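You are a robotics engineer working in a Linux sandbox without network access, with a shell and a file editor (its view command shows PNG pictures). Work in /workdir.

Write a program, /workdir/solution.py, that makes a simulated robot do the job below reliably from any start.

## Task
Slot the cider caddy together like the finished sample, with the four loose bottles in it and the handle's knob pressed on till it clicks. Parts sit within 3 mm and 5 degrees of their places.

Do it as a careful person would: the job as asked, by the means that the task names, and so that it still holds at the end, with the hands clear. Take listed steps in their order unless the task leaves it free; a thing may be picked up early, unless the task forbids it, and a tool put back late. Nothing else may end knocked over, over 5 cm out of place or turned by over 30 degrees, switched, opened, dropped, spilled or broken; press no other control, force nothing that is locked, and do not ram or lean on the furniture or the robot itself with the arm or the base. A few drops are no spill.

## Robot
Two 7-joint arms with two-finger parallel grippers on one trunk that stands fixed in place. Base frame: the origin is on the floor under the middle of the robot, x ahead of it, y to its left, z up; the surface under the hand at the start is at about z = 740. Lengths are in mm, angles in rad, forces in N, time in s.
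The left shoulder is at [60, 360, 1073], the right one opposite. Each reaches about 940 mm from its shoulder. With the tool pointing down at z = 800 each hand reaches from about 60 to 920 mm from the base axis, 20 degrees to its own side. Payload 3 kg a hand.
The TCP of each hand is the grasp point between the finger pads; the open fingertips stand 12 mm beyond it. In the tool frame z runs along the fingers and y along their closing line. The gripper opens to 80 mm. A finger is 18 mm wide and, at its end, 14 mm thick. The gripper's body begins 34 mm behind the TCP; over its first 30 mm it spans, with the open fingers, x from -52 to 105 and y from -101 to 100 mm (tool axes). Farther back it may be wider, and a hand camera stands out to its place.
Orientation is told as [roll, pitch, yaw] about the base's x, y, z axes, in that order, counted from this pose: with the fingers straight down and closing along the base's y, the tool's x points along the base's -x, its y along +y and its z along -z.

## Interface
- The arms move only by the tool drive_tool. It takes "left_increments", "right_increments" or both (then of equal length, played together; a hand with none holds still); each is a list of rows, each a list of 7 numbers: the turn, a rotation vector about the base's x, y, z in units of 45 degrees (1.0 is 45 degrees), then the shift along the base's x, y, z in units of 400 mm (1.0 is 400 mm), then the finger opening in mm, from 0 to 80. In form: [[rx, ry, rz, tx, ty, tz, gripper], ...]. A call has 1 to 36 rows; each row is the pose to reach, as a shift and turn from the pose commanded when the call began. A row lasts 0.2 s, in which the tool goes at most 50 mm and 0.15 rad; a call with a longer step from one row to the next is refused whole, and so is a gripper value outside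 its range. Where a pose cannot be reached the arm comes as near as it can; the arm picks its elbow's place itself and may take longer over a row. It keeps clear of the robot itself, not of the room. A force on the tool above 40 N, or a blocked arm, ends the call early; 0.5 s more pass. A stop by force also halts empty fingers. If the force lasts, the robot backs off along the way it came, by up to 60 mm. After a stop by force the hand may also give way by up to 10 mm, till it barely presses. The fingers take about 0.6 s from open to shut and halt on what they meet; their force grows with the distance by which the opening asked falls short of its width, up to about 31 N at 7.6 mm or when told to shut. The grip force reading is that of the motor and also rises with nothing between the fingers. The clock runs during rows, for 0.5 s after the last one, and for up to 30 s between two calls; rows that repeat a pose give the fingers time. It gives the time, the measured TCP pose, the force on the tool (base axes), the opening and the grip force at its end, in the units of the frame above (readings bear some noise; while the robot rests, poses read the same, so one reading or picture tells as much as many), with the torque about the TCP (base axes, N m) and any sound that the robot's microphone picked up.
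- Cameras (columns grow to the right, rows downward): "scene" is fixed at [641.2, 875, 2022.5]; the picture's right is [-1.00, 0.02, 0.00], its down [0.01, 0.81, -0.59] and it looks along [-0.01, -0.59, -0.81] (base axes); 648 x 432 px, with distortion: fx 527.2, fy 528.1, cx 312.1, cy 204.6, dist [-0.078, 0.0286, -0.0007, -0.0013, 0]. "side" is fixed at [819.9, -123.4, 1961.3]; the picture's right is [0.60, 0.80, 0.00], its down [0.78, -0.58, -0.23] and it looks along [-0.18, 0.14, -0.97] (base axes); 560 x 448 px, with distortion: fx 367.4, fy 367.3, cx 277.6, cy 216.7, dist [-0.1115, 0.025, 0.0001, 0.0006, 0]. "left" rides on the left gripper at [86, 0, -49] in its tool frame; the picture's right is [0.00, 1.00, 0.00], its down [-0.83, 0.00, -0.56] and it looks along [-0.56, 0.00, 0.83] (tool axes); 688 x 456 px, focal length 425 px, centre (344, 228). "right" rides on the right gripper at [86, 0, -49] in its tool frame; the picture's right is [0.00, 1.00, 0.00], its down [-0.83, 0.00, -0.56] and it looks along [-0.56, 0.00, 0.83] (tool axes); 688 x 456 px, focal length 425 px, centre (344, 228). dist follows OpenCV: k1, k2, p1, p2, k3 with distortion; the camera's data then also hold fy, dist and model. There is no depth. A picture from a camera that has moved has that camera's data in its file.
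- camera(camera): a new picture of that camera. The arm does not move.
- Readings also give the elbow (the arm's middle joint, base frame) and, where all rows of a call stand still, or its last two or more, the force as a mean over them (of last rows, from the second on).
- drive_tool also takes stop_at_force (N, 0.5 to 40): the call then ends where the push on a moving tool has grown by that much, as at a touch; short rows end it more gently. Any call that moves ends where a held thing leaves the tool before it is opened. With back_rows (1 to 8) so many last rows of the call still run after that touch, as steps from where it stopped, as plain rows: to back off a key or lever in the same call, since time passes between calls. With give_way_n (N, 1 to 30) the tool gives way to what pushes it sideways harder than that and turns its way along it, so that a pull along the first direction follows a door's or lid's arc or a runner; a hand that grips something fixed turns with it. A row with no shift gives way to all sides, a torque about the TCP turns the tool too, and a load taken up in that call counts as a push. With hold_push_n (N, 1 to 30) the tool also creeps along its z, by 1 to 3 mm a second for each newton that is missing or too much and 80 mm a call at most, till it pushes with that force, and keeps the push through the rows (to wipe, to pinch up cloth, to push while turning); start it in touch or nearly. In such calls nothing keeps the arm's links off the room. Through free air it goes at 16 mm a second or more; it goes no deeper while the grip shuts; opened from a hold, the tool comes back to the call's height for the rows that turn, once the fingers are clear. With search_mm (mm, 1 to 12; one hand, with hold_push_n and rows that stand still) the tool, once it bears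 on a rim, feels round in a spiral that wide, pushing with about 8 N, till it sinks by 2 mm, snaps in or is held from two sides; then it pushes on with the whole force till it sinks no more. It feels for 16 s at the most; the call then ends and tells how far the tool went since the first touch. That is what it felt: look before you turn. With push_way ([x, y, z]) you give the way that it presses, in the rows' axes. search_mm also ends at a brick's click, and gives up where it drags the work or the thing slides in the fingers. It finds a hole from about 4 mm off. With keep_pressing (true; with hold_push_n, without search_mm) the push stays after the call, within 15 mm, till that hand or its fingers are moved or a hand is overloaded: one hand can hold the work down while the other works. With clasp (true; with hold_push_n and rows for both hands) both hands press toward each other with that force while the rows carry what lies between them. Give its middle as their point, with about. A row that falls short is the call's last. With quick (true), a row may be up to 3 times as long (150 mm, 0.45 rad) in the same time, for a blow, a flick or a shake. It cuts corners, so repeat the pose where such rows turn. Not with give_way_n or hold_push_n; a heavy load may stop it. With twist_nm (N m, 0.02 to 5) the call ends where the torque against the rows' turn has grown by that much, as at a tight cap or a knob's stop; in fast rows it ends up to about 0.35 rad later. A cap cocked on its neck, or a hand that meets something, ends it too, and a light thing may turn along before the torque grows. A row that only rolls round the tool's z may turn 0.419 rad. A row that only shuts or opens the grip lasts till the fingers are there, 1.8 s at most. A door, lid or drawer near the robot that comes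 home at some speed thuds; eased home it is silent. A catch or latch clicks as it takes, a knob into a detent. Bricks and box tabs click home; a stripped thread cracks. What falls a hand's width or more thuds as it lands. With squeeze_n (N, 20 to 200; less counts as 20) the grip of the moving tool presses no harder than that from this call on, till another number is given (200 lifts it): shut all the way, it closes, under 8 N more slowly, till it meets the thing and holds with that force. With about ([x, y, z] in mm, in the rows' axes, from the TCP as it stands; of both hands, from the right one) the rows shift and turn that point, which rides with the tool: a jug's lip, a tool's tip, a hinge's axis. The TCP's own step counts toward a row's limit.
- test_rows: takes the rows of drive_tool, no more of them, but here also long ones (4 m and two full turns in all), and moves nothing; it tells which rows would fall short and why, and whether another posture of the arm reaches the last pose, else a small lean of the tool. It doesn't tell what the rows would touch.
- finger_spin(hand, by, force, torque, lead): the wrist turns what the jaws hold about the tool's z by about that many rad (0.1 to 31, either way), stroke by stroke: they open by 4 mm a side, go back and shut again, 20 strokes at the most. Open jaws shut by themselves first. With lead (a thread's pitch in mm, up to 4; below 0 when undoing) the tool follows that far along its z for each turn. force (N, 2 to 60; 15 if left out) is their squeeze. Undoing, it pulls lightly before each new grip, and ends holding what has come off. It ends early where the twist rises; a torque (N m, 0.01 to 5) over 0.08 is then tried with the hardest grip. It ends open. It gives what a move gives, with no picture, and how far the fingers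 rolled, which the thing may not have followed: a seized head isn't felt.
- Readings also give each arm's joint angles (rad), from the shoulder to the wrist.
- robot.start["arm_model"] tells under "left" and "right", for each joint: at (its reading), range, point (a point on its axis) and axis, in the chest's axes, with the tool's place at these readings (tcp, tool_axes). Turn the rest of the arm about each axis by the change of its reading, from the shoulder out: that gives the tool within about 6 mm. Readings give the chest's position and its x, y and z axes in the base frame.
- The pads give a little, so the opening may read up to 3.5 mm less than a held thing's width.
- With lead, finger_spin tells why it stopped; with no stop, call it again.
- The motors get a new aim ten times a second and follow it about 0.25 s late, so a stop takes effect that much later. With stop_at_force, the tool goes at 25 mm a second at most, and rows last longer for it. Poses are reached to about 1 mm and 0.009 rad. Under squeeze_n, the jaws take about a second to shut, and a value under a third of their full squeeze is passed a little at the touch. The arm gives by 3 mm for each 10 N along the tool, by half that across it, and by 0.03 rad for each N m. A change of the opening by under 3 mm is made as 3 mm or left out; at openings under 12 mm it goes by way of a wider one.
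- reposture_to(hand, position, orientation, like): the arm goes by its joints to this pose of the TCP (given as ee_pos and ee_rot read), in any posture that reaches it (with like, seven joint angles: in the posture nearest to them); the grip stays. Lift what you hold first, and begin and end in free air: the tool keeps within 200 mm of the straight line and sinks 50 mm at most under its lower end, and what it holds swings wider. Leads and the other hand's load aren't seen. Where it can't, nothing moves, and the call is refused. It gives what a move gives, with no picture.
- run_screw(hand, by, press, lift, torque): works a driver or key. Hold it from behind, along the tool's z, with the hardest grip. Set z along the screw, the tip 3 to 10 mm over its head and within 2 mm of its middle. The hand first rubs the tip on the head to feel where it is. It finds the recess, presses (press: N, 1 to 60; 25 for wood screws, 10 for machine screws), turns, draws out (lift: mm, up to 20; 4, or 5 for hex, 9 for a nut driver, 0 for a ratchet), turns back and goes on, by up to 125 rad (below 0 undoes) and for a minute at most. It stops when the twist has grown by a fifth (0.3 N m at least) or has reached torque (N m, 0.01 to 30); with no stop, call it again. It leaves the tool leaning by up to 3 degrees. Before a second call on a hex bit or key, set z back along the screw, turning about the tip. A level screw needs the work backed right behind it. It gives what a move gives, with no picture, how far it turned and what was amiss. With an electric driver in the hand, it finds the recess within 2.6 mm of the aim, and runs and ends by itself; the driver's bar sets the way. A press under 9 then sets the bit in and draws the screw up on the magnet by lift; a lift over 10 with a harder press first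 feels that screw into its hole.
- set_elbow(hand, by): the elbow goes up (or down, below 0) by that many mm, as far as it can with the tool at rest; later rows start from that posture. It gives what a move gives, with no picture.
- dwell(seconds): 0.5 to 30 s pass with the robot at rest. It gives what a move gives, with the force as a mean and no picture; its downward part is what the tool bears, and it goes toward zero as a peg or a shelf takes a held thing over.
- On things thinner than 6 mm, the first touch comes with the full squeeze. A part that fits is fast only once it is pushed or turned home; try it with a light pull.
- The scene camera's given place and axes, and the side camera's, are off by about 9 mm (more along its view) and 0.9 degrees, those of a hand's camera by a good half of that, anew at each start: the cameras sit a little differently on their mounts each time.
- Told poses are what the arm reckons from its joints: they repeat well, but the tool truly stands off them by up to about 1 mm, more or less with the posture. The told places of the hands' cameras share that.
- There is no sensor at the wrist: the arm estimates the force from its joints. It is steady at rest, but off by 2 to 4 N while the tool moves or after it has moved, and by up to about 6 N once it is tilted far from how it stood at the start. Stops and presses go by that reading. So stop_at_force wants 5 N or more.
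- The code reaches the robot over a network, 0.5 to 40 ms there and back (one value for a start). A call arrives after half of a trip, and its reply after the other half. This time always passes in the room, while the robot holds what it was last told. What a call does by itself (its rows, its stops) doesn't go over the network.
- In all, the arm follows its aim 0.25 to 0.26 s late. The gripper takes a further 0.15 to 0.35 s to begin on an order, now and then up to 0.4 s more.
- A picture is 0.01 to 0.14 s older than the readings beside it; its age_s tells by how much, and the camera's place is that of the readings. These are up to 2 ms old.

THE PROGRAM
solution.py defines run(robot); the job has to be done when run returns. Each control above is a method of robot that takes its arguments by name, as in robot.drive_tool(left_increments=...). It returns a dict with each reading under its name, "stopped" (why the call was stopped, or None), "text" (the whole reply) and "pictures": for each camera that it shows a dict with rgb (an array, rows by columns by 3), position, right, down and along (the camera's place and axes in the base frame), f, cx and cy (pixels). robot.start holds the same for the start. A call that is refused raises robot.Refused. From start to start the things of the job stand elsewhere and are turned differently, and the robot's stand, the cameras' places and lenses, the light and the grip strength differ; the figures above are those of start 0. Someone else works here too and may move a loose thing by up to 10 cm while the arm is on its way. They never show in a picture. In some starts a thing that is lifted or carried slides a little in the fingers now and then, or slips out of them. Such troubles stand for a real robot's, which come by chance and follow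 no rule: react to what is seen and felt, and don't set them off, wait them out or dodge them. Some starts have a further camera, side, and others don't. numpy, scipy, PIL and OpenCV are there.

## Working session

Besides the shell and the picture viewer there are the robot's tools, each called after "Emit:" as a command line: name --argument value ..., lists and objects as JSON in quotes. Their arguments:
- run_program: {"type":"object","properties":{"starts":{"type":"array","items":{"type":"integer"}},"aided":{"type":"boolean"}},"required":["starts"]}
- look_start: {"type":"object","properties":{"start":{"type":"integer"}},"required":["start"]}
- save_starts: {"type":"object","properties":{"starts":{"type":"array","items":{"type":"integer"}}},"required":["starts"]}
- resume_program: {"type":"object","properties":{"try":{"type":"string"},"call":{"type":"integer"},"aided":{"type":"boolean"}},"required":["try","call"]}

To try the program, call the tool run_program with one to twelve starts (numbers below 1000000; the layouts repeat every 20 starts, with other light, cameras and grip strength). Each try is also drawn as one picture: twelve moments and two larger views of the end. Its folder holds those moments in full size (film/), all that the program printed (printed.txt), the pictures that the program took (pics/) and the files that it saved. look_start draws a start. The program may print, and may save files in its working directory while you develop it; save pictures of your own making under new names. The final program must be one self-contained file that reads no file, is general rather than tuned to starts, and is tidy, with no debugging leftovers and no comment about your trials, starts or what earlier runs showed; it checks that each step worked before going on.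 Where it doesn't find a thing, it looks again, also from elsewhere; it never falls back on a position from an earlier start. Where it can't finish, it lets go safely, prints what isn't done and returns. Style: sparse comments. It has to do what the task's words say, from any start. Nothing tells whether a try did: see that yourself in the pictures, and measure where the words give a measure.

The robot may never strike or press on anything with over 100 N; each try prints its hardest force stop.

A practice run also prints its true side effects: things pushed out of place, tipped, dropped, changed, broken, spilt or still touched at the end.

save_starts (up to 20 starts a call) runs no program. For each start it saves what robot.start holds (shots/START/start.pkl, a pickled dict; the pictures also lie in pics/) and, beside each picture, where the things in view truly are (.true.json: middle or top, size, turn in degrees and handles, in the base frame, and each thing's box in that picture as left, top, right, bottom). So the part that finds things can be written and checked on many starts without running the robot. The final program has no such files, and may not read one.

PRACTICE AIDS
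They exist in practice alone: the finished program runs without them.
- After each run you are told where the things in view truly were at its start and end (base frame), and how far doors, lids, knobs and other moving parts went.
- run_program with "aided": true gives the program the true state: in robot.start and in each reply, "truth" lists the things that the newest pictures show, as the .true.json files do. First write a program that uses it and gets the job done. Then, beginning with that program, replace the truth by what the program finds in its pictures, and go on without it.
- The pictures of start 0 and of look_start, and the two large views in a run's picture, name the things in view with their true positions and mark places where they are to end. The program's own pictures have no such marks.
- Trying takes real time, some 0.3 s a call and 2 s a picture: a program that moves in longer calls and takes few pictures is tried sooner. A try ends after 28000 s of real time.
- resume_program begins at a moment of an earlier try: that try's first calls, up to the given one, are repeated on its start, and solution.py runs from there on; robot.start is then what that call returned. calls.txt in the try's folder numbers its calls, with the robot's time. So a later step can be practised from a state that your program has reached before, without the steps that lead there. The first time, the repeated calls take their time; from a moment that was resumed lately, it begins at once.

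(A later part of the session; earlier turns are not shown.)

```bash
cd /workdir && sed -n 1,300p src/g_plan.py
```

```text
# ---------------------------------------------------------------- planning

class Grasp:
    """A pose of the tool in a part's frame, with the part's width between the pads."""

    def __init__(self, T, width, cost=0.0):
        self.T, self.width, self.cost = T, width, cost
        self.opening, self.release = min(width + 22, 80), min(width + 12, 80)


def fan(points, pitches, width, yaw=0, easy=0, cost=0.0):
    return [Grasp(hand_pose(point, yaw, sign * pitch, PAD), width, cost + abs(pitch - easy) / 50)
            for point in points for pitch in pitches for sign in ((1, -1) if pitch % 180 else (1,))]


def shy(lean, height):
    """How far a leaning hand stays short of a point at this height, for its fingertips to clear the table."""
    return max(0, 8 + (9.5 * abs(np.sin(rad(lean))) + 2.4 - height) / np.cos(rad(lean)))


def lying(points, leans, width, height, yaw=0, roll=0):
    """Grasps of a part that lies on its side, closing along its y (yaw 0), its x (yaw 90) or its z (roll 90)."""
    return [Grasp(at(*point, yaw) @ spin(X, roll) @ hand_pose((0, 0, 0), 0, lean + 90 - roll, PAD + shy(lean, height)) @ at(yaw=flip),
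                  width, abs(lean) / 50) for point in points for lean in leans for flip in (0, 180)]


def pinches(board):
    """Grasps by the faces, all round a board's rim."""
    rim = np.flatnonzero(board.n2[:, 1] > 0.9)[5::10]
    return [Grasp(hand_pose((point - 9 * n) * [1, 0, 1], 0, np.degrees(np.arctan2(-n[0], n[2])) + lean, PAD), 2 * board.high[1], 1 + abs(lean) / 50)
            for point, n in zip(board.points[rim], board.n1[rim]) for lean in (0, 40, -40)]


DIVIDER_GRASPS = (fan([(21, 0, 49), (-21, 0, 49)], (0, 15, 30), 8) + fan([(42, 0, 49), (-42, 0, 49)], (0, 15, 30, 42), 8, cost=0.3)
                  + fan([(52, 0, 50), (-52, 0, 50)], (0, 20, 40, 55), 8, cost=1.2))
GRASPS = {
    FLOOR: fan([(81, 0, 21), (-81, 0, 21)], (0, 15), 44),
    END: fan([(0, 0, 194)], (0, 15, 30), 12),
    RAIL: fan([(19, 0, 44), (-19, 0, 44)], (0, 8, 20), 8) + fan([(38, 0, 42), (-38, 0, 42)], (0, 15, 30), 8, cost=1.0),
    LOWER: DIVIDER_GRASPS,
    UPPER: DIVIDER_GRASPS,
    PEG: (fan([(0, 0, 42)], (0, 20, 40), 26, 90) + fan([(0, 6, 45), (0, -6, 45)], (38, 41, 44, 59, 63), 26, 90)
          + fan([(0, 0, 42)], (0, 20, 40), 20, cost=0.3)),
    BOTTLE: fan([(0, 0, 122)], (0, 15, 25, 35), 28),
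    KNOB: fan([(0, 0, 13)], (0,), 28) + fan([(0, 0, 15)], (20, 35), 28) + fan([(1, 0, 15.5), (-1, 0, 15.5)], (48,), 28, cost=1),
    HANDLE: fan([(0, 0, 3.2)], (90,), 28, easy=90),
    HOLDER: fan([(0, 0, 22), (48, 0, 22)], (0, 20, 35), 50),
    REST: fan([(55, 0, 18)], (0, 15), 44),
}
# Further grasps, only to get a fallen part up again.
LEANS = 0, 20, -20, 40, -40
ROUGH = {
    END: pinches(END) + lying([(0, 0, 173)], LEANS, 69, 6, 90) + lying([(0, 0, 190)], (0, -20, -40), 54, 6, 90),
    RAIL: pinches(RAIL) + lying([(x, 0, 25) for x in (0, 25, -25, 50, -50)], (0, 15, -15, 30, -30), 50, 4, roll=90),
    **{d: pinches(d) + lying([(x, 0, 30) for x in (22, -22, 50, -50)], (0, 15, -15, 30, -30), 60, 4, roll=90) for d in (LOWER, UPPER)},
    PEG: (lying([(0, 0, 39)], LEANS, 26, 10, 90) + lying([(0, 0, 39), (0, 0, 14)], LEANS, 20, 13)
          + lying([(0, 0, 26)], (0, 25, -25), 52, 10, roll=90) + lying([(0, 0, 26)], (0, 25, -25), 52, 13, 90, 90)
          + fan([(0, 0, 12)], (180, 160), 20, easy=180) + fan([(2.5, 0, 12), (-2.5, 0, 12)], (135,), 20, easy=180)),
    BOTTLE: lying([(0, 0, 55)], (0, -25, 25, -45), 51, 25) + lying([(0, 0, 25)], (25, 50), 51, 25) + lying([(0, 0, 122)], (0, -25, -50), 28, 25),
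    KNOB: (lying([(0, 0, 11)], LEANS, 28, 14) + lying([(0, 0, 10.5)], (0,), 21, 11, roll=90)
           + fan([(0, 0, 8)], (180, 160), 28, easy=180) + fan([(1, 0, 5.5), (-1, 0, 5.5)], (132,), 28, easy=180)),
    HANDLE: lying([(0, 0, 6)], (0, 30, 55), 28, 14) + lying([(0, 0, z) for z in (45, 85, 130, 174)], (0, 30, -30, -55), 16, 8),
}
SMALL, BOARDS = (PEG, KNOB, BOTTLE), (END, RAIL, LOWER, UPPER)
NOTHING = ()
SLIDE = 36.0
UP = np.array([[0, 0, 25.0]])


class Seat:
    """A place in the caddy, in the floor's frame; a part comes in by the offsets in way and stays once it is within depth."""

    def __init__(self, shape, T, way, stage):
        self.shape, self.T, self.way, self.stage = shape, T, np.array(way, float), stage
        self.thing, self.anchors, self.corrections = None, [], 0
        self.depth = {END: 50, HANDLE: 171, KNOB: 14}.get(shape, 6)


def make_seats():
    seats = []
    for shape, T in ASSEMBLED[1:]:
        x, y = np.sign(T[:2, 3])
        stage, way = {LOWER: (0, [(0, 0, 22), (0, 0, 8)]), UPPER: (1, [(0, 0, 80), (0, 0, 66)]),
                      END: (2, [(58 * x, 0, 42), (55 * x, 0, 6)]), PEG: (3, [(14 * x, 0, 42), (0, 0, 31)]),
                      RAIL: (3, [(0, 14 * y, 74), (0, 0, 56)]), BOTTLE: (4, [(0, 0, 96), (0, 0, 80)]),
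                      HANDLE: (5, [(195, 0, 0), (180, 0, 0)]), KNOB: (6, [(-40, 0, 0), (-24, 0, 0)])}[shape]
        seats.append(Seat(shape, T, way, stage))
    for seat in seats:
        seat.anchors = [s for s in seats if s.shape is {UPPER: LOWER, RAIL: END, HANDLE: END, KNOB: HANDLE}.get(seat.shape)]
    return sorted(seats, key=lambda seat: (seat.stage, seat.shape is RAIL))


def backed(T, by):
    return T @ at(z=-by)


def all_grasps(shape):
    return GRASPS[shape] + ROUGH.get(shape, [])


def hand_points(tool, opening):
    return np.concatenate([apply(tool, PALM.hull[::12])] + [finger.hull[::3] for finger in fingers(FINGER, tool, opening)])


def suited(shape, grasp, lie):
    """The lie, labelled so that a grasp comes from above and clears the table; None if it cannot."""
    T = min((lie @ twin for twin in twins(shape)), key=lambda T: (T @ grasp.T)[2, 2])
    tool = T @ grasp.T
    return T if tool[2, 2] < -0.3 and min(part.lowest for part in [Thing(PALM, tool)] + fingers(FINGER, tool, grasp.opening)) > 2 else None


def ladder(shape, onwards):
    """The lies by way of which a part can be brought into the grasp of one of some plans, each with the plan that takes it on."""
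    rests, steps, plans = lies(shape), {}, onwards
    for _ in rests:
        for plan, (k, lie) in itertools.product(sorted(plans, key=lambda plan: plan.cost), enumerate(rests)):
            if k not in steps and (T := suited(shape, plan.grasp, lie)) is not None:
                steps[k] = T, plan
        plans = [Plan(grasp.cost, arm=onwards[0].arm, grasp=grasp) for grasp in all_grasps(shape)
                 if shape in BOARDS or any(suited(shape, grasp, rests[k]) is not None for k in steps)]
    return [step for k, step in steps.items() if k or shape not in BOARDS]


class Plan:
    """An arm takes thing @ taken with a grasp and leaves it at goal @ put, coming in by the offsets in way.

    With a giver (a plan for the other arm) it takes the thing from that arm's hand, which waits at meeting.
    """

    def __init__(self, cost=np.inf, thing=None, arm=None, grasp=None, taken=None, put=None, goal=None, way=()):
        self.cost, self.thing, self.arm, self.grasp, self.taken, self.put = cost, thing, arm, grasp, taken, put
        self.goal, self.way, self.giver, self.meeting = goal, way, None, None


class Ground:
    """Distances to the things, each taken as solid down to the table."""
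    CELL, LOW, SIZE = 4.0, np.array([100, -760, TABLE]), np.array([250, 380, 56])

    def __init__(self, things):
        patches = [patch for t in things for patch in np.split(apply(t.T, t.shape.corners), t.shape.cuts)]
        height = np.full(self.SIZE[1::-1], -99, np.float32)
        for patch in sorted(patches, key=lambda patch: patch[:, 2].max()):
            cv2.fillPoly(height, [np.round((patch[:, :2] - self.LOW[:2]) / self.CELL).astype(np.int32)], patch[:, 2].max() - TABLE)
        level = np.array([cv2.distanceTransform((height < k * self.CELL).astype(np.uint8), cv2.DIST_L2, 5)
                          for k in range(self.SIZE[2])]).clip(0, 99) ** 2
        self.field = level.copy()
        for k in (1, 2, 3, 5, 7, 10):
            np.minimum(self.field[k:], level[:-k] + k * k, out=self.field[k:])

    def clearance(self, points):
        i, j, k = np.moveaxis(np.clip((points - self.LOW) / self.CELL + 0.5, 0, self.SIZE - 1).astype(int), -1, 0)
        return np.sqrt(self.field[k, j, i]) * self.CELL


def sheet(x, y, z, step=12):
    return np.stack(np.meshgrid(np.linspace(-x, x, int(2 * x / step) + 1), np.linspace(-y, y, int(2 * y / step) + 1), [z]), -1).reshape(-1, 3)


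def lane(side, pitch):
    """Points of the hand as it puts a peg in."""
    hand = apply(at(yaw=90 - 90 * side) @ hand_pose((PEG_X + 6, 0, 48), 180 * (pitch > 0), pitch, PAD), PALM.hull)
    hand = hand[hand[:, 2] < 120]
    return hand[np.unique(np.round(hand / [24, 24, 10]), axis=0, return_index=True)[1]]


# The room that the work needs about the floor: for the ends, for the hand with a peg (either way up), for the hands above.
END_ROOM = sheet(135, 88, 0, 22)
LANES = [[lane(side, pitch) for pitch in (41, -59)] for side in (1, -1)]
HEAD_ROOM = np.r_[sheet(112, 112, 115, 40), sheet(100, 172, 125, 40), sheet(330, 100, 160, 40)]
BALLS = [Shape("ball", [Lathe(GREY, [(r * np.sin(a), -r * np.cos(a)) for a in np.linspace(0, np.pi, 9)])], 30) for r in Chain.BALLS + 15]
WORK = Shape("work", [block(GREY, (-150, 150), (-120, 120), (0, 200)), block(GREY, (-270, 270), (-100, 100), (0, 200))], 20)


class Planner(Bench):
    def __init__(self, robot):
        super().__init__(robot)
        self.seats, self.floor, self.site = make_seats(), None, None
        self.known_takes, self.misses, self.regrasps = {}, Counter(), Counter()

    def caddy(self):
        return [self.floor] + [seat.thing for seat in self.seats if seat.thing]

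    def loose(self, shape):
        return [t for t in super().loose(shape) if all(t is not seat.thing for seat in self.seats)]

    def small(self):
        return [t for shape in SMALL for t in self.loose(shape)]

    def open_seats(self):
        stage = min((seat.stage for seat in self.seats if not seat.thing), default=None)
        return [seat for seat in self.seats if seat.stage == stage and not seat.thing]

    def goal(self, seat):
        """Where a part has to go, given how the parts that take it stand; along the handle these sway, so there the floor counts."""
        nominal = T = self.floor.T @ seat.T
        anchors = [a for a in seat.anchors if a.thing]
        if len(anchors) == 1:
            T = anchors[0].thing.T @ inv(anchors[0].T) @ seat.T
        if len(anchors) == 2:
            joints = [np.r_[a.T[0, 3], seat.T[1, 3], seat.T[2, 3] + 40 * (seat.shape is RAIL)] for a in anchors]
            planned = apply(self.floor.T, joints)
            found = np.array([apply(a.thing.T @ inv(a.T), joint) for a, joint in zip(anchors, joints)])
            R = swing(planned[0] - planned[1], found[0] - found[1])
            T = pose(found.mean(0) + R @ (T[:3, 3] - planned.mean(0)), R @ T[:3, :3])
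        return T @ at(z=apply(inv(T), nominal[:3, 3])[2]) if seat.shape in (HANDLE, KNOB) else T

    def way(self, seat):
        return seat.way @ (self.goal(seat) @ inv(seat.T))[:3, :3].T

    def stance(self, arm, poses, things, width):
        """What it costs to have the hand at these poses, for nearness to the things and for awkward joints."""
        q, awkward = arm.chain.solve(poses)
        if not np.isfinite(awkward).all():
            return np.inf
        room = 14.0
        for T, joints in zip(poses, q):
            room = arm.room(T, things, width, NOTHING, joints, room)
            if room < 0.3:
                return np.inf
        return awkward.max() + 3.5 * ramp(room, 14, 2) ** 2 + 8 * ramp(room, 2.2, 0.3) + 5 * ramp(-arm.sign * poses[0][1, 3], 130, 350)

    def cheapest(self, arm, grasp, T, shape, judge, limit):
        """The twin of a part at T that suits a grasp best, and its cost."""
        options = [twin for twin in twins(shape) if (T @ twin @ grasp.T)[2, 2] < 0.17]
        best = limit, None
        if options:
            tools = [T @ twin @ grasp.T for twin in options]
            bias = np.array([abs(tool[2, 1]) * 6 + abs(arm.chain.twist(tool) - arm.chain.bearing(tool)) / 300 for tool in tools])
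            bounds = arm.chain.solve(tools)[1] + bias
            for k in np.argsort(bounds):
                if bounds[k] < best[0]:
                    cost = judge(tools[k]) + bias[k]
                    if cost < best[0]:
                        best = cost, options[k]
        return best

    @staticmethod
    def coming(tool):
        return [tool, backed(tool, 35), backed(tool, 75), shifted(tool, 40 * Z)]

    @staticmethod
    def going(tool, way):
        return [tool, shifted(tool, 40 * Z)] + [shifted(tool, step * share) for step in way for share in (0.5, 1)]

    def taking(self, arm, grasp, thing, things):
        def judge(tool):
            if arm.room(tool, [thing], grasp.opening, NOTHING, limit=3) < 1.5:
                return np.inf
            return self.stance(arm, self.coming(tool), things, grasp.opening)

        key = arm, grasp, hash(b"".join(t.T.tobytes() for t in [thing] + things))
        if key not in self.known_takes:
            self.known_takes[key] = self.cheapest(arm, grasp, thing.T, thing.shape, judge, np.inf)
        return self.known_takes[key]

    @staticmethod
    def firm(shape, goal, things):
        """What a hand must keep clear of as it brings a part to the goal; the ends sway aside for the handle and its knob."""
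        threading = shape in (HANDLE, KNOB) and goal[2, 3] > TABLE + 100
        return [t for t in things if not (threading and t.shape is END)]

    def putting(self, arm, grasp, shape, goal, way, things, limit=np.inf):
        things = self.firm(shape, goal, things)
        return self.cheapest(arm, grasp, goal, shape, lambda tool: self.stance(arm, self.going(tool, way), things, grasp.release), limit)

    def surcharge(self, thing, arm, grasp):
        return grasp.cost + abs(thing.p[1] - 150 * arm.sign) / 600 + 1.2 * self.misses[thing, arm] + 3 * self.misses[thing, arm, grasp]

    def tightness(self, shape, goal, way, things):
        """What it costs that a part comes near other things on its way in."""
        path = [Thing(shape, shifted(goal, step * share)) for step in way for share in (0, 0.5, 1)]
        room = min((between(part, t, 10) for t in things if t not in self.caddy() for part in path), default=10)
        return 4 * ramp(room, 10, 3) + 6 * ramp(room, 3, 0.5) if room > 0.5 else np.inf

    def plan(self, thing, goal, way, ignored=(), in_hand=False, limit=9.0, arms=None, grasps=None):
        """The best way for one arm to take a thing and put it at the goal, coming in by the offsets in way."""
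        things = [t for t in self.things if t is not thing and t not in ignored]
        best, tight = Plan(limit), self.tightness(thing.shape, goal, way, things)
        for grasp, arm in itertools.product(sorted(grasps or GRASPS[thing.shape], key=lambda grasp: grasp.cost), arms or self.arms):
            cost = (grasp.cost if in_hand else self.surcharge(thing, arm, grasp)) + abs(goal[1, 3] - 150 * arm.sign) / 600 + tight
            if cost < best.cost:
                take_cost, taken = (0, at()) if in_hand else self.taking(arm, grasp, thing, things)
                if cost + take_cost < best.cost:
                    put_cost, put = self.putting(arm, grasp, thing.shape, goal, way, things, best.cost - cost - take_cost)
                    if put is not None:
                        best = Plan(cost + put_cost + take_cost, thing, arm, grasp, taken, put, goal, way)
        return best

    def takes(self, arm, thing, ignored=()):
        """Every way for an arm to take a thing as it lies, the best first."""
        things = [t for t in self.things if t is not thing and t not in ignored]
        options = [(grasp, *self.taking(arm, grasp, thing, things)) for grasp in all_grasps(thing.shape)]
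        return sorted((Plan(cost + self.surcharge(thing, arm, grasp), thing, arm, grasp, taken)
                       for grasp, cost, taken in options if taken is not None), key=lambda plan: plan.cost)

    def meeting(self, first, second, relative):
        """Where the giving hand waits for the taking one, which stands at relative to it; and the cost of that."""
        giver, taker, thing = first.arm, second.arm, first.thing
```

```bash
cd /workdir && sed -n 300,545p src/g_plan.py
```

```text
        giver, taker, thing = first.arm, second.arm, first.thing
        hand = giver.body(at(), first.grasp.release, NOTHING)
        spare = min(between(a, b, 16) for by in (0, 30, -30) for a in hand
                    for b in taker.body(backed(relative, by) if by >= 0 else at(z=-by) @ relative, second.grasp.opening, NOTHING))
        if spare < 3:
            return np.inf, None
        turns = [hand_pose((0, 0, 0), yaw - 90 * giver.sign, lean) @ at(yaw=twist)
                 for yaw in (-60, -30, 0, 30, 60) for lean in (0, 25, 45, 65, 85) for twist in range(0, 360, 30)]
        turns = [T for T in turns if (T @ relative)[2, 2] < 0.1 and (T @ relative)[1, 2] * giver.sign > -0.2]
        if not turns:
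            return np.inf, None

        def awkwardness(tools):
            return giver.chain.solve(tools)[1] + taker.chain.solve([T @ relative for T in tools])[1]

        easiest = np.argsort(awkwardness([shifted(T, (560, 0, 930)) for T in turns]))[:6]
        tools = [shifted(turns[k], p) for k in easiest for p in itertools.product((480, 560, 640), (-220, -110, 0, 110, 220), (860, 920, 980, 1050))]
        costs = awkwardness(tools) + [(T[2, 3] - TABLE) / 150 + 2 * ramp(norm((T - self.floor.T)[:2, 3]), 220, 120) for T in tools]
        things = [t for t in self.things if t is not thing]
        for k in np.argsort(costs)[:np.isfinite(costs).sum()]:
            T, their = tools[k], tools[k] @ relative
            paths = {giver: [T, backed(T, 75)], taker: [their, backed(their, 75)]}
            if (giver.room(T, things, load=(thing.shape, inv(first.grasp.T))) > 25
                    and all(self.stance(arm, path, things, 80) < 4 for arm, path in paths.items())):
                return costs[k] + 3 * ramp(spare, 16, 3), T
        return np.inf, None

    def plan_handover(self, thing, goal, way, ignored=(), limit=26.0, arms=None):
        """The best way for one arm to take a thing as it lies and to pass it to the other, which puts it at the goal."""
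        things = [t for t in self.things if t is not thing and t not in ignored]
        best = Plan(limit)
        for arm in () if self.tightness(thing.shape, goal, way, things) > 8 else arms or self.arms:
            firsts = self.takes(arm.other, thing, ignored)[:8]
            puts = [(grasp, *self.putting(arm, grasp, thing.shape, goal, way, things)) for grasp in GRASPS[thing.shape] if firsts]
            seconds = [Plan(cost + grasp.cost, thing, arm, grasp, None, put, goal, way) for grasp, cost, put in puts if put is not None]
            pairs = sorted(itertools.product(firsts, seconds), key=lambda pair: pair[0].cost + pair[1].cost)
            for (first, second), twin in itertools.product(pairs[:60], twins(thing.shape)[::6 if thing.shape.round else 1]):
                if first.cost + second.cost + 3.5 < best.cost:
                    cost, meeting = self.meeting(first, second, inv(first.grasp.T) @ twin @ second.grasp.T)
                    if first.cost + second.cost + cost < best.cost:
                        best = Plan(first.cost + second.cost + cost, thing, arm, second.grasp, twin, second.put, goal, way)
                        best.giver, best.meeting = first, meeting
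        return best

    def openings(self, thing, others, ground):
        """Shifts along the table that are free for a part, those first after which a hand has most room to take it."""
        gaps, shifts = {t: between(thing, t, 6) for t in others}, []
        for yaw in range(0, 360, 15):
            for length in range(12, 200, 12):
                moved = Thing(thing.shape, at(yaw=yaw) @ at(length) @ at(yaw=-yaw) @ thing.T)
                if inset(self.outline, moved.middle) < 40 or any(between(moved, t, 6) < before - 1.5 for t, before in gaps.items()):
                    break
                shifts += [moved.p - thing.p] * (length > 20)
        options = [(tool, grasp.opening) for grasp in all_grasps(thing.shape) for twin in twins(thing.shape)
                   if (tool := thing.T @ twin @ grasp.T)[2, 2] < -0.5 and abs(tool[2, 1]) < 0.1 + 0.3 * (thing.shape in BOARDS)]
        if not (shifts and options):
            return []
        awkward = np.minimum(*(arm.chain.solve([tool for tool, _ in options])[1] for arm in self.arms))
        shifts = np.array(shifts)
        costs = [np.minimum(extra, 9) + 9 * ramp(ground.clearance(hand_points(*option) + shifts[:, None]).min(1), 25, 0)
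                 for option, extra in zip(options, awkward)]
        return shifts[np.argsort(np.sort(costs, 0)[:3].mean(0) + norm(shifts, axis=1) / 60)]

    def plan_drag(self, thing, ignored=()):
        """An arm, its pose with the shut fingertips on top of a part, and the shift by which they draw it into the open."""
        others = [t for t in self.things if t is not thing and t not in ignored]
        ground, sky = Ground(others), thing.middle + 9000 * Z
        feet = (thing.middle + sheet(48, 48, 0, 8)) * [1, 1, 0] + TABLE * Z
        tops = sky + (feet - sky) * thing.shape.entry(apply(inv(thing.T), sky), apply(inv(thing.T), feet), 0)[:, None].clip(0, 1)
        heights = tops[:, 2].reshape(13, 13) - TABLE
        solid = ndimage.minimum_filter(heights, 3 if thing.shape in BOARDS else 1).ravel() > (4 if thing.shape in BOARDS else 0.85 * heights.max())
        tops = sorted(tops[solid], key=lambda top: norm(top - thing.middle))
        hands = [hand_pose((0, 0, 0), yaw, lean) @ at(-9.5 * np.sign(lean), 0, -12) for yaw in range(0, 360, 30) for lean in (0, 25, 45)]
        presses = [(shifted(hand, top), norm(top - thing.middle) / 25 + 4 * (1 + hand[2, 2])) for top in tops[::len(tops) // 7 + 1] for hand in hands]
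        options = sorted(((cost + awkward, arm, tool) for arm in self.arms if presses
                          for (tool, cost), awkward in zip(presses, arm.chain.solve([tool for tool, _ in presses])[1])
                          if np.isfinite(awkward) and arm.room(tool, others, 0, limit=4) > 3), key=lambda option: option[0])
        for by in self.openings(thing, others, ground)[:40] if options else ():
            for _, arm, tool in options[:40]:
                if self.stance(arm, [shifted(tool, by * share + z * Z) for share, z in ((1, 0), (0.5, 0), (0, 0), (0, 40), (1, 40))], others, 0) < 12:
                    return arm, tool, by

    def arms_for(self, seat):
        """The handle and the knob each go in by the arm on their side, so that the other arm can back them up."""
        return {HANDLE: [self.left], KNOB: [self.right]}.get(seat.shape, self.arms)

    def plan_seat(self, seat, ignored=(), in_hand=False, leeway=0):
        """The best plan to fill a seat with one of the loose parts."""
        best, goal = Plan(), self.goal(seat)
        for thing in sorted(self.loose(seat.shape), key=lambda t: norm(t.p - goal[:3, 3]))[:1 if in_hand else None]:
            limit = min(best.cost, 9 + leeway + 3 * (seat.shape not in SMALL) + 2 * self.regrasps[thing])
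            plan = self.plan(thing, goal, self.way(seat), ignored, in_hand, limit, self.arms_for(seat))
            best = plan if plan.arm else best
        return best

    def onwards(self, seat):
        """The ways to fill a seat with a part that is already in a hand, the best first."""
        goal = self.goal(seat)
        thing = min(self.loose(seat.shape), key=lambda t: norm(t.p - goal[:3, 3]))
        plans = [self.plan(thing, goal, self.way(seat), self.small(), True, 18, [arm], [grasp])
                 for arm in self.arms_for(seat) for grasp in GRASPS[seat.shape]]
        return sorted((plan for plan in plans if plan.arm), key=lambda plan: plan.cost)

    def sweep(self, plan, in_hand=False):
        """The forearm, the hand and its load at the stations of a plan."""
        grasp = plan.grasp
        poses = [] if in_hand or plan.giver else self.coming(plan.thing.T @ plan.taken @ grasp.T)
        poses += [] if plan.goal is None else self.going(plan.goal @ plan.put @ grasp.T, plan.way)
        parts = [part for T in poses for part in plan.arm.body(T, grasp.opening, (plan.thing.shape, inv(grasp.T)))]
        balls = [Thing(ball, pose(p)) for q in plan.arm.chain.solve(poses)[0] for ball, p in zip(BALLS, plan.arm.chain.links(q))]
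        parts += [ball for ball in balls if ball.lowest < TABLE + 150]
        return parts + (self.sweep(plan.giver) if plan.giver else [])

    def crowd(self, site):
        """The small things that would be in the way of work at a site, or hard to get at beside it."""
        room = apply(site, np.concatenate([sheet(160, 135, 10), HEAD_ROOM] + [options[0] for options in LANES]))
        return [t for t in self.small() if t.distance(room).min() < 14]

    def sites(self):
        """Poses of the floor that leave room for the work, with their costs, the best first; its x points to the left."""
        fixed = [t for t in self.things if t not in self.caddy() + self.small()]
        early, late = (Ground([t for t in fixed if t in self.sample or t.shape not in gone])
                       for gone in ((LOWER, UPPER), (LOWER, UPPER, END, RAIL)))
        present = at(*self.floor.p[:2], TABLE, 90 + wrap(heading(self.floor.T) - 90, 180))
        sites = np.array([present] + [at(x, y, TABLE, yaw) for x in range(470, 721, 8) for y in range(-160, 161, 8) for yaw in range(42, 139, 8)])
        costs = []
        for part in np.array_split(sites, 40):
            def placed(points):
                return points @ part[:, :3, :3].transpose(0, 2, 1) + part[:, None, :3, 3]

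            room = np.minimum(early.clearance(placed(END_ROOM)).min(1), late.clearance(placed(HEAD_ROOM)).min(1))
            edge = inset(self.outline, placed(sheet(135, 78, 0, 150))).min(1)
            lanes = np.array([[late.clearance(placed(points)).min(1) for points in options] for options in LANES])
            costs += list(6 * ramp(room, 36, 0) ** 2 + 5 * ramp(edge, 45, 0) ** 2 + 50 * (np.minimum(room, edge) < 4)
                          + (4 * ramp(lanes, 20, 0) ** 2 + 20 * (lanes < 2) + [[0], [1]]).min(1).sum(0))
        yaws = np.array([heading(T) for T in sites])
        costs += ((yaws - 90) / 30) ** 2 + ((sites[:, 0, 3] - 570) / 110) ** 2 + (sites[:, 1, 3] / 130) ** 2
        costs[0] -= 0.8
        for k in np.argsort(costs)[:100]:
            costs[k] += 0.4 * (len(self.crowd(sites[k])) - 7)
        found = []
        for _ in range(5):
            k = np.argmin(costs)
            found.append((costs[k], sites[k]))
            costs += 30 * ramp(norm(sites[:, :2, 3] - sites[k, :2, 3], axis=1) + 2 * np.abs(yaws - yaws[k]), 50, 0)
        return found

    def riders(self, stand):
        """The parts that lie on the rest or stand in a rack, the tallest last."""
        shapes = {REST: [HANDLE], RACK: [LOWER, UPPER, RAIL, END]}.get(stand.shape, [])
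        return [t for shape in shapes for t in self.loose(shape) if stand.distance(t.hull).min() < 3 and norm((t.middle - stand.middle)[:2]) < 70]

    def slide_by(self, stand, by):
        for thing in [stand] + self.riders(stand):
            thing.T = shifted(thing.T, by)

    def slides(self):
        """Ways to make room by sliding the holder, the rest or a rack whose divider is boxed in a little outward: {stand: shift}."""
        choices = []
        for stand in self.loose(HOLDER) + self.loose(REST) + self.loose(RACK):
            load = [stand] + self.riders(stand)
            others = [t for t in self.things if t not in load + self.small()]
            ways = [turn(Z * rad(yaw)) @ Y * np.sign(stand.p[1]) for yaw in (0, 30, -30, 60, -60)]
            if stand.shape is RACK:
                divider = load[1]
                around = [t for t in others + load if t is not divider]
                boxed_in = all(self.taking(arm, grasp, divider, around)[0] > 8 for grasp in GRASPS[divider.shape] for arm in self.arms)
                ways = [stand.T[:3, 1]] * boxed_in
            free = [(stand, SLIDE * way) for way in ways if inset(self.outline, stand.hull + SLIDE * way).min() > 8
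                    and all(between(Thing(t.shape, shifted(t.T, SLIDE * way)), other, 10) > 8 for t in load for other in others)]
            choices.append(free[:1] + [None] * (stand.shape is not RACK or not free))
        return [dict(filter(None, choice)) for choice in itertools.product(*choices)]

    def rehearse(self, site):
        """Plans the whole build at a site; returns the cost of its hardest step."""
        before, costs = {t: t.T for t in self.things}, [0.0]
        if not self.stands_at(site):
            costs.append(self.plan(self.floor, site, UP, self.small(), limit=20).cost)
        self.floor.T = site
        while self.open_seats() and max(costs) < 20:
            for seat in self.open_seats():
                plan = self.plan_seat(seat, self.small(), seat.shape in SMALL)
                if plan.arm:
                    plan.thing.T, seat.thing = self.goal(seat), plan.thing
                    costs.append(plan.cost)
                    break
            else:
                costs.append(30 - len(costs) / 2)
                note("stuck at", seat.shape.name)
        for seat in self.seats:
            seat.thing = None
        restore_poses(before)
        note("rehearsal", site[:3, 3], heading(site), np.array(costs))
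        return max(costs)

    def stands_at(self, site):
        return np.all(np.array(gap(nearest_twin(FLOOR, self.floor.T, site), site)) < (5, 2.5))

    def choose_site(self):
        """Where to build, and what to slide aside for it."""
        def supposing(slides, task, *arguments):
            for stand, by in slides.items():
                self.slide_by(stand, by)
            result = task(*arguments)
            for stand, by in slides.items():
                self.slide_by(stand, -by)
            return result

        options = [(cost + 2.5 * len(slides), site, slides) for slides in self.slides() for cost, site in supposing(slides, self.sites)]
        tried = []
        for cost, site, slides in sorted(options, key=lambda option: option[0])[:8]:
            note("site cost", cost, [t.name for t in slides])
            tried.append((supposing(slides, self.rehearse, site) + 0.6 * len(tried), site, slides))
            if min(entry[0] for entry in tried) < 6.5 + 0.6 * len(tried):
                break
        _, site, slides = min(tried, key=lambda entry: entry[0])
        return site, {stand: shifted(stand.T, by) for stand, by in slides.items()}

    def spots(self, thing, lie, keep_clear, onward=None, both_hands=False):
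        """Free poses on the table, the best first; with onward (a plan), ones from which its hand can take the thing."""
        ground = Ground([t for t in self.things if t is not thing] + keep_clear)
        grid = np.stack(np.meshgrid(np.arange(420, 860, 12), np.arange(-560, 561, 12), [TABLE]), -1).reshape(-1, 3)
        here = thing.middle * [1, 1, 0] + TABLE * Z
        travel = norm(grid - here, axis=1) / 300 + 2 * ramp(np.minimum(*(norm(grid - arm.chain.shoulder, axis=1) for arm in self.arms)), 700, 900)
        travel += both_hands * 5 * ramp(np.abs(grid[:, 1]), 130, 350)
        yaws, costs = heading(thing.T) + np.arange(0, 360, 20), []
        for yaw in yaws:
            T = at(yaw=yaw) @ lie
            outline = grid[:, None] + apply(T, thing.shape.hull[::len(thing.shape.hull) // 24]) * [1, 1, 0]
            room = np.minimum(ground.clearance(outline), inset(self.outline, outline) + 10).min(1)
            cost = travel + 3 * ramp(room, 100, 22) ** 2 + 99 * (room < 22) + abs(wrap(yaw - yaws[0])) / 400
            if onward:
                tool = T @ onward.grasp.T
                hand = np.concatenate([apply(backed(tool, by), PALM.hull[::8]) for by in (0, 50)])
                wrists = grid + apply(tool, -207 * Z) - onward.arm.chain.shoulder
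                twist = wrap(yaw_of(tool) - np.degrees(np.arctan2(wrists[:, 1], wrists[:, 0])) + 45 * onward.arm.sign)
                cost += 6 * ramp(ground.clearance(grid[:, None] + hand[hand[:, 2] < 300]).min(1), 30, 0) ** 2
                cost += 4 * (ramp(np.abs(twist), 90, 160) + ramp(norm(wrists, axis=1), 620, 780) + ramp(norm(wrists, axis=1), 400, 280))
                cost += 5 * ramp(-onward.arm.sign * grid[:, 1], 130, 350)
            costs.append(cost)
        costs = np.array(costs)
        for _ in range(30):
            k, j = np.unravel_index(np.argmin(costs), costs.shape)
            if costs[k, j] < 99:
                yield at(*grid[j], yaws[k]) @ lie
            costs += ramp(norm(grid - grid[j], axis=1), 70, 20) * (1 + 2 * ramp(np.abs(wrap(yaws - yaws[k])), 80, 20))[:, None]
```

```bash
cd /workdir && sed -n 1,380p src/h_job.py
```

```text
# ---------------------------------------------------------------- handling

ON_TABLE = spread(8, 0.6, 0.5, 5)
SINKING, TURNING = spread(0.25, 0.3, 6), np.r_[3, 0.5, 3, rad([0.9, 5, 0.7])]
PLAY = {FLOOR: FIXED, END: np.r_[0.6, 0.6, 0.3, rad([1.2, 0.2, 0.5])], HANDLE: spread(0.6, 0.3, 2.5), KNOB: spread(0.8, 0.5, 2.5),
        BOTTLE: spread(1, 0.08, 0.15), **dict.fromkeys((RAIL, LOWER, UPPER, PEG), spread(0.8, 0.5, 0.3))}
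NEAR, FAR = (8, 5, 3, 2), (30, 20, 12, 7, 4, 2)
# Guesses at how a part has moved in the fingers: the fit that makes a guess needless, its penalty, mm sunk, degrees swung, reaches.
SLIPS = ([(0.95, 0.06 * (sunk > 0), sunk, 0, NEAR) for sunk in (0, 3, 6, 9)] + [(0.85, 0.15, 0, 0, reaches) for reaches in (NEAR, FAR)]
         + [(0.6, 0.2, 0, swung, FAR) for swung in (10, -10, 22, -22, 40, -40)])


def enough(thing):
    """The share of a thing's outline that has to be found; glass gives weak edges."""
    return 0.33 if thing.shape is BOTTLE else 0.48


def shows(quality, thing):
    return merit(quality, [thing]) > enough(thing)


def may_be_there(quality, thing):
    """Whether a thing shows, as far as it is not hidden."""
    share, count = quality[thing]
    return shows(quality, thing) or share * count + 6 > 0.65 * count


class Handler(Planner):
    def __init__(self, robot):
        super().__init__(robot)
        self.attempt, self.missing, self.drags = None, [], Counter()

    def park(self, *arms):
        for arm in arms:
            try:
                arm.park()
            except NoWay:
                arm.other.park()
                arm.park()

    def spot_check(self, thing, views):
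        """Refits a resting thing; it is lost if it does not show there."""
        before = thing.T
        for reaches in (NEAR, FAR):
            quality = fit({thing: spread(0.3, 0.4)}, views, self.things, reaches, [([thing], pose(thing.middle), ON_TABLE)])
            note("spot", thing.name, quality[thing], step_between(before, thing.T))
            if shows(quality, thing):
                return gap(before, nearest_twin(thing.shape, thing.T, before))
            thing.T = before
        raise Lost(thing)

    def close_on(self, arm, thing, grasp):
        """Goes the last of the way to a thing and shuts the fingers on it."""
        tool = thing.T @ grasp.T
        arm.settle(backed(tool, 24))
        if arm.feel((tool - arm.T)[:3, 3], 7) and gap(arm.T, tool)[0] > 3:
            raise Lost(thing)
        arm.grip(0)
        note("grip", thing.name, arm.width, step_between(tool, arm.T))
        if not -4.5 < arm.width - grasp.width < 1.5:
            arm.grip(grasp.opening)
            raise Lost(thing)
        pad = inv(arm.T) @ tool @ at(z=PAD)
        squared = pose(pad[:3, 3] * [1, 0, 1], swing(pad[:3, 1], Y) @ pad[:3, :3])
        arm.take(thing, squared @ at(z=-PAD) @ inv(grasp.T), grasp)

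    def take_hold(self, plan):
        """Looks at the thing from above, goes down and shuts the fingers on it."""
        arm, thing, grasp = plan.arm, plan.thing, plan.grasp
        self.park(arm.other)
        self.attempt, thing.T = plan, thing.T @ plan.taken
        arm.travel(backed(thing.T @ grasp.T, 75), grasp.opening)
        for back in (75, 40):
            if back < 75:
                arm.move(backed(thing.T @ grasp.T, back), speed=16)
            before = thing.T
            shift, degrees = self.spot_check(thing, [arm.snap()])
            thing.T = nearest_twin(thing.shape, thing.T, before)
            if shift > 10 or degrees > 12:
                self.attempt = None
                raise Trouble(f"the {thing.name} had moved")
        self.close_on(arm, thing, grasp)

    def hand_over(self, plan):
        taker, giver, thing = plan.arm, plan.giver.arm, plan.thing
        giver.travel(plan.meeting)
        self.attempt = plan
        giver.take(thing, giver.hold @ plan.taken, giver.grasp)
        taker.travel(backed(thing.T @ plan.grasp.T, 75), plan.grasp.opening)
        self.watch_load(giver, [giver.snap(), taker.snap()])
        tool = thing.T @ plan.grasp.T
        if min(between(a, b, 5) for a in taker.body(tool, plan.grasp.opening) for b in giver.body(load=NOTHING)) < 0.5:
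            raise Trouble(f"the {thing.name} has shifted in the fingers")
        taker.move(backed(tool, 50), speed=12)
        self.close_on(taker, thing, plan.grasp)
        giver.release()
        giver.move(backed(giver.T, 75), speed=10)
        giver.park()

    def pick(self, plan):
        if plan.giver:
            self.pick(plan.giver)
            self.hand_over(plan)
        else:
            self.take_hold(plan)
            plan.arm.move(shifted(plan.arm.T, 40 * Z), speed=10)

    def hidden(self, thing):
        """Among the bottles too little shows of a divider to measure it."""
        return thing.shape in (LOWER, UPPER) and any(t.shape is BOTTLE for t in self.caddy())

    def watch(self, arm, views, extra=None):
        """Refits the caddy, trusting this arm's own camera for where it is."""
        members = self.caddy()
        level = at(*self.floor.p[:2], TABLE, heading(self.floor.T)) @ inv(self.floor.T)
        free = {t: PLAY[t.shape] for t in members if t.shape is not BOTTLE and not self.hidden(t)}
        slack = {v: spread(0.25, 0.04) if v.mount is arm.mount else spread(1.2, 0.2) for v in views}
        before = {t: level @ t.T for t in members}
        for reaches in (NEAR, FAR):
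            restore_poses(before)
            quality = fit({**free, **(extra or {})}, views, self.things, reaches, [(members, self.floor.T, spread(5, 0.15, 0.6, 2))], slack=slack)
            note("watch", "%.2f" % merit(quality, free), *[f"{t.name} {quality[t][0]:.2f}/{quality[t][1]} {np.round(step_between(before[t], t.T) * [1, 1, 1, 57, 57, 57], 1)}" for t in [*members[:1], *(extra or ())]])
            if merit(quality, free) > 0.5:
                return quality
        restore_poses(before)
        raise Lost(self.floor)

    def watch_load(self, arm, views):
        """Refits what an arm holds. It is taken to have at most sunk in the fingers, unless a turn explains far more."""
        thing, pad, results = arm.held, arm.T @ at(z=PAD), []
        for good, penalty, sunk, swung, reaches in SLIPS:
            if results and max(result[0] for result in results) > good * (0.55 if thing.shape is BOTTLE else 1):
                continue
            thing.T = shifted(pad @ spin(Y, swung) @ at(z=-PAD) @ arm.first_hold, -sunk * Z)
            group = ([thing], pad, TURNING) if penalty > 0.1 else ([thing], pose(pad[:3, 3]), SINKING)
            quality = fit({thing: FIXED}, views, self.things, reaches, [group])
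            results.append((quality[thing][0] - penalty, penalty, quality, inv(arm.T) @ thing.T))
        _, penalty, quality, hold = max(results, key=lambda result: result[0])
        note("load", thing.name, penalty, "%.2f/%d" % quality[thing], step_between(arm.T @ arm.first_hold, arm.T @ hold) * [1, 1, 1, 57, 57, 57], np.array([r[0] for r in results]))
        thing.T = arm.T @ arm.hold
        if not may_be_there(quality, thing):
            raise Trouble(f"the {thing.name} does not show in the hand")
        arm.hold, arm.first_hold, thing.T = hold, hold if penalty else arm.first_hold, arm.T @ hold

    def let_go(self, arm):
        arm.release()
        arm.move(shifted(arm.T, 40 * Z), speed=8)

    def send_watcher(self, arm, goal, tools):
        """Brings the other hand's camera to where it sees the held part and its goal, clear of these poses of the hand."""
        focus = [arm.held, Thing(arm.held.shape, goal)]
        try:
            self.approach(arm.other, focus, 190 + 0.8 * arm.held.shape.radius, facing=arm.T[:3, 1],
                          keep_off=list(zip(tools, arm.chain.solve(tools)[0])))
        except NoWay:
            note("no watcher")

    def mind_hold(self, arm, goal):
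        """Makes sure that the hand has room at the goal, as the thing now lies in it."""
        tool = goal @ inv(arm.hold)
        q, awkward = arm.chain.solve([tool])
        things = self.firm(arm.held.shape, goal, arm.obstacles())
        if np.isinf(awkward[0]) or arm.room(tool, things, arm.grasp.release, NOTHING, q[0]) < -1:
            raise Trouble(f"the {arm.held.name} has shifted in the fingers")

    def set_down(self, arm, goal):
        """Stands what the arm holds on the table."""
        thing = arm.held
        arm.travel(shifted(goal @ inv(arm.hold), 25 * Z))
        self.send_watcher(arm, goal, self.going(goal @ inv(arm.hold), UP))
        low = arm.T
        with suppress(Trouble):
            self.watch_load(arm, [arm.snap(), arm.other.snap()])
            self.mind_hold(arm, goal)
            low = shifted(goal @ inv(arm.hold), 8 * Z)
        arm.settle(low)
        if not arm.feel(Z * (TABLE - 8 - thing.lowest), 6, 1.5):
            note("no touch")
        self.let_go(arm)
        thing.T = shifted(goal, (thing.p - goal[:3, 3]) * [1, 1, 0])
        self.spot_check(thing, [arm.snap(), arm.other.snap()])

    def carry(self, thing, spots, both_hands=False):
        """Takes a thing to the first of these spots that it can be brought to; returns whether there was one."""
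        for spot in itertools.islice(spots, 3 if both_hands else None) if any(self.takes(arm, thing) for arm in self.arms) else ():
            plan = self.plan_handover(thing, spot, UP) if both_hands else self.plan(thing, spot, UP, limit=15, grasps=all_grasps(thing.shape))
            if plan.arm:
                note("shift", thing.name, spot[:3, 3], spot[2, :3], plan.arm.side + "+" * both_hands, plan.cost)
                self.pick(plan)
                self.set_down(plan.arm, spot @ plan.put)
                self.misses = Counter({key: count for key, count in self.misses.items() if key[0] is not thing})
                return True
        return False

    def shift(self, thing, keep_clear=()):
        """Moves a thing out of the way of the work."""
        return any(self.carry(thing, self.spots(thing, lie, [Thing(WORK, self.site), *keep_clear])) for lie in lies(thing.shape))

    def regrasp(self, thing, onwards, both_hands=False):
        """Leaves a thing where and how the hand of one of some plans can better take it."""
        others = [t for t in self.things if t is not thing]
        for lie, onward in ladder(thing.shape, onwards) if self.regrasps[thing] < 4 else ():
            limit = max(8.5 - onward.cost, 3.5) + 2 * self.regrasps[thing]
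            spots = (spot for spot in self.spots(thing, lie, [], onward, both_hands)
                     if self.taking(onward.arm, onward.grasp, Thing(thing.shape, spot), others)[0] < limit)
            if self.carry(thing, spots, both_hands):
                self.regrasps[thing] += 1
                return True
        return False

    def drag(self, thing):
        """Presses on a part that lies too tight for any grasp and draws it into the open."""
        plan = self.drags[thing] < 5 and self.plan_drag(thing)
        if not plan:
            return False
        arm, tool, by = plan
        note("shift", thing.name, by, "drag", 0)
        self.drags[thing] += 1
        self.park(arm.other)
        arm.travel(shifted(tool, 40 * Z), 0)
        arm.settle(shifted(tool, 8 * Z))
        if arm.feel(-11 * Z, 6, 1.5):
            arm.drive([shifted(arm.T, -2.5 * Z)] * 2)
            arm.feel(by, 16)
        thing.T = shifted(thing.T, (arm.T - tool)[:3, 3] * [1, 1, 0])
        arm.feel(40 * Z, 30, 5)
        self.missing.append(thing)
        return True

    def clear(self, parts, but=None):
        """Moves one of the small things that stand among these parts; returns whether it did."""
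        things = [t for t in self.small() if t is not but and any(between(part, t, 12) < 12 for part in parts)]
        return any(self.shift(t, parts) for t in things)

    def slide(self, stand, goal):
        """Draws the holder or the rest along the table, or a rack by the end that stands in it."""
        load, by = [stand] + self.riders(stand), goal[:3, 3] - stand.p
        if self.clear([Thing(t.shape, shifted(t.T, by)) for t in load]):
            return False
        grip = load[-1] if stand.shape is RACK else stand
        plan = self.plan(grip, shifted(grip.T, by), [], load, limit=14)
        note("slide", stand.name, by, plan.cost)
        if plan.arm:
            self.take_hold(plan)
            start, plan.arm.held = plan.arm.T[:3, 3], None
            plan.arm.feel(by * [1, 1, 0], 12, 2)
            self.slide_by(stand, plan.arm.T[:3, 3] - start)
            self.let_go(plan.arm)
            view = self.glance(plan.arm, load, 300)
            for thing in load:
                self.spot_check(thing, [view])
        return True

    def look_round(self, focus, distance, count):
        """Pictures of some things from several sides, by both hands where they reach."""
        views, y = [], focus[0].middle[1]
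        near, far = sorted(self.arms, key=lambda arm: -arm.sign * y)
        for arm in [near] * (count // 2) + [far if abs(y) < 200 and count > 2 else near] * (count // 2):
            self.park(arm.other)
            with suppress(NoWay):
                views.append(self.glance(arm, focus, distance, unlike=views))
        return views

    def look_about(self, point):
        """Pictures of the table round a point, from high enough to clear whatever lies there."""
        space = Thing(SPACE, at(*point[:2], TABLE))
        self.park(*self.arms)
        self.things.append(space)
        try:
            return self.look_round([space], 360, 4)
        finally:
            self.things.remove(space)

    def rate(self, thing, views, reaches):
        """Fits a thing that may lie anyhow; returns how well it shows."""
        others, slack = [t for t in self.things if t is not thing], dict.fromkeys(views, spread(0.7, 0.1))
        share = merit(fit({thing: spread(6, 10)}, views, others, reaches, slack=slack), [thing])
        thing.T = levelled(thing.shape, thing.T)
        resting = Thing(thing.shape, settled(thing.shape, thing.T))
        if resting.T is not None:
            quality = fit({resting: FIXED}, views, others, (4, 2), [([resting], pose(resting.middle), spread(15, 0.01, 0.01, 8))], slack=slack)
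            if merit(quality, [resting]) > share - 0.06:
                share, thing.T = merit(quality, [resting]), resting.T
        return share

    def hunt(self, thing, views, area):
        """Puts a thing where the views speak most for it; returns how well it shows there."""
        clues = Clues(sorted(set(thing.shape.colours)), views, self.things, self.outline, area)
        hunches = [thing.T] + [self.goal(seat) for seat in self.open_seats() if seat.shape is thing.shape]
        rated = []
        for score, T in clues.likely_poses(thing.shape, hunches):
            guess = Thing(thing.shape, T)
            share = self.rate(guess, views, (10, 6, 4, 2))
            clearance = min(guess.lowest - TABLE, *(between(guess, t, 20) for t in self.things))
            rated.append((share + 0.5 * score - ramp(abs(clearance), 2.5, 15), share, guess.T))
            note("  guess", round(score, 2), round(share, 2), round(clearance, 1), guess.middle, guess.T[2, :3])
        _, share, thing.T = max(rated, key=lambda entry: entry[0])
        return share

    def find_again(self, thing):
        """Finds a thing that was moved or has fallen; returns the pictures taken for it."""
        if thing in self.things:
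            self.things.remove(thing)
        views = self.look_about(thing.middle)
        area = [(c - 260, c + 260) for c in thing.middle[:2]]
        for stops in (STOPS, MORE_STOPS, []):
            for _ in range(2):
                if self.hunt(thing, views, area) < 0.25:
                    break
                self.things.append(thing)
                views += self.look_round([thing], 170 + thing.shape.radius, 2)
                share = self.rate(thing, views, NEAR)
                note("found", thing.name, round(share, 2), thing.middle, thing.T[2, :3])
                if share > enough(thing):
                    return views
                self.things.remove(thing)
            views, area = views + self.tour(stops), ROOM
        raise Stuck(f"the {thing.name} cannot be found")

    def find_caddy(self):
        """Finds the floor again with all that stands on it."""
        members, centre = self.caddy(), self.floor.middle
        templates = [Template([(t.shape, inv(self.floor.T) @ t.T) for t in members], 360, 20)]
        views = self.look_about(centre)
        share, found = self.best_match(templates, views, [(c - 190, c + 190) for c in centre[:2]], 5, members)
        note("caddy", share, found and found[0].T)
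        if share < 0.4:
            raise Stuck("the caddy cannot be found")
        for member, match in zip(members, found):
            member.T = match.T
        return views

    def review(self, point, views):
        """Measures again what stands round a point; returns what no longer shows."""
        members = [t for t in self.caddy() if len(self.caddy()) > 1]
        near = [t for t in self.things if t not in self.sample and norm((t.middle - point)[:2]) < 130 + t.shape.radius]
        quality = {}
        if set(near) & set(members):
            quality = self.watch(self.right, views, {t: 2 * PLAY[t.shape] for t in members if not self.hidden(t)})
        for thing in near:
            if thing not in members:
                before = thing.T
                quality.update(fit({thing: FIXED}, views, self.things, NEAR, [([thing], pose(thing.middle), ON_TABLE)]))
                thing.T = thing.T if shows(quality, thing) and gap(before, thing.T)[0] > 2 else before
        note("review", *[f"{t.name} {q[0]:.2f}/{q[1]}" for t, q in quality.items()])
        return [t for t in quality if not may_be_there(quality, t)]


SPACE = Shape("space", [block(GREY, (-130, 130), (-130, 130), (0, 170))], 20)


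# ---------------------------------------------------------------- the job

class Stuck(Exception):
    """The job cannot go on."""


ASIDE = [(0, 0), (0, 0), (0.8, 0), (-0.8, 0), (0, 1), (0, -1), (1.6, 0), (-1.6, 0)]


def clicked(reply):
    return any(sound in str(reply.get("heard")) for sound in ("snap", "click"))


class Job(Handler):
    def __init__(self, robot):
        super().__init__(robot)
        self.to_slide, self.laid, self.inspected, self.clicked = {}, False, 0, False

    def error(self, seat):
        """How far a part is from its place in the caddy: mm and degrees."""
        place = self.floor.T @ seat.T
        T = nearest_twin(seat.shape, seat.thing.T, place)
        return norm(apply(T, seat.shape.middle) - apply(place, seat.shape.middle)), gap(T, place)[1]

    def inward(self, seat):
        return -unit(self.way(seat)[-1] * [1, 1, seat.shape is not END])
```

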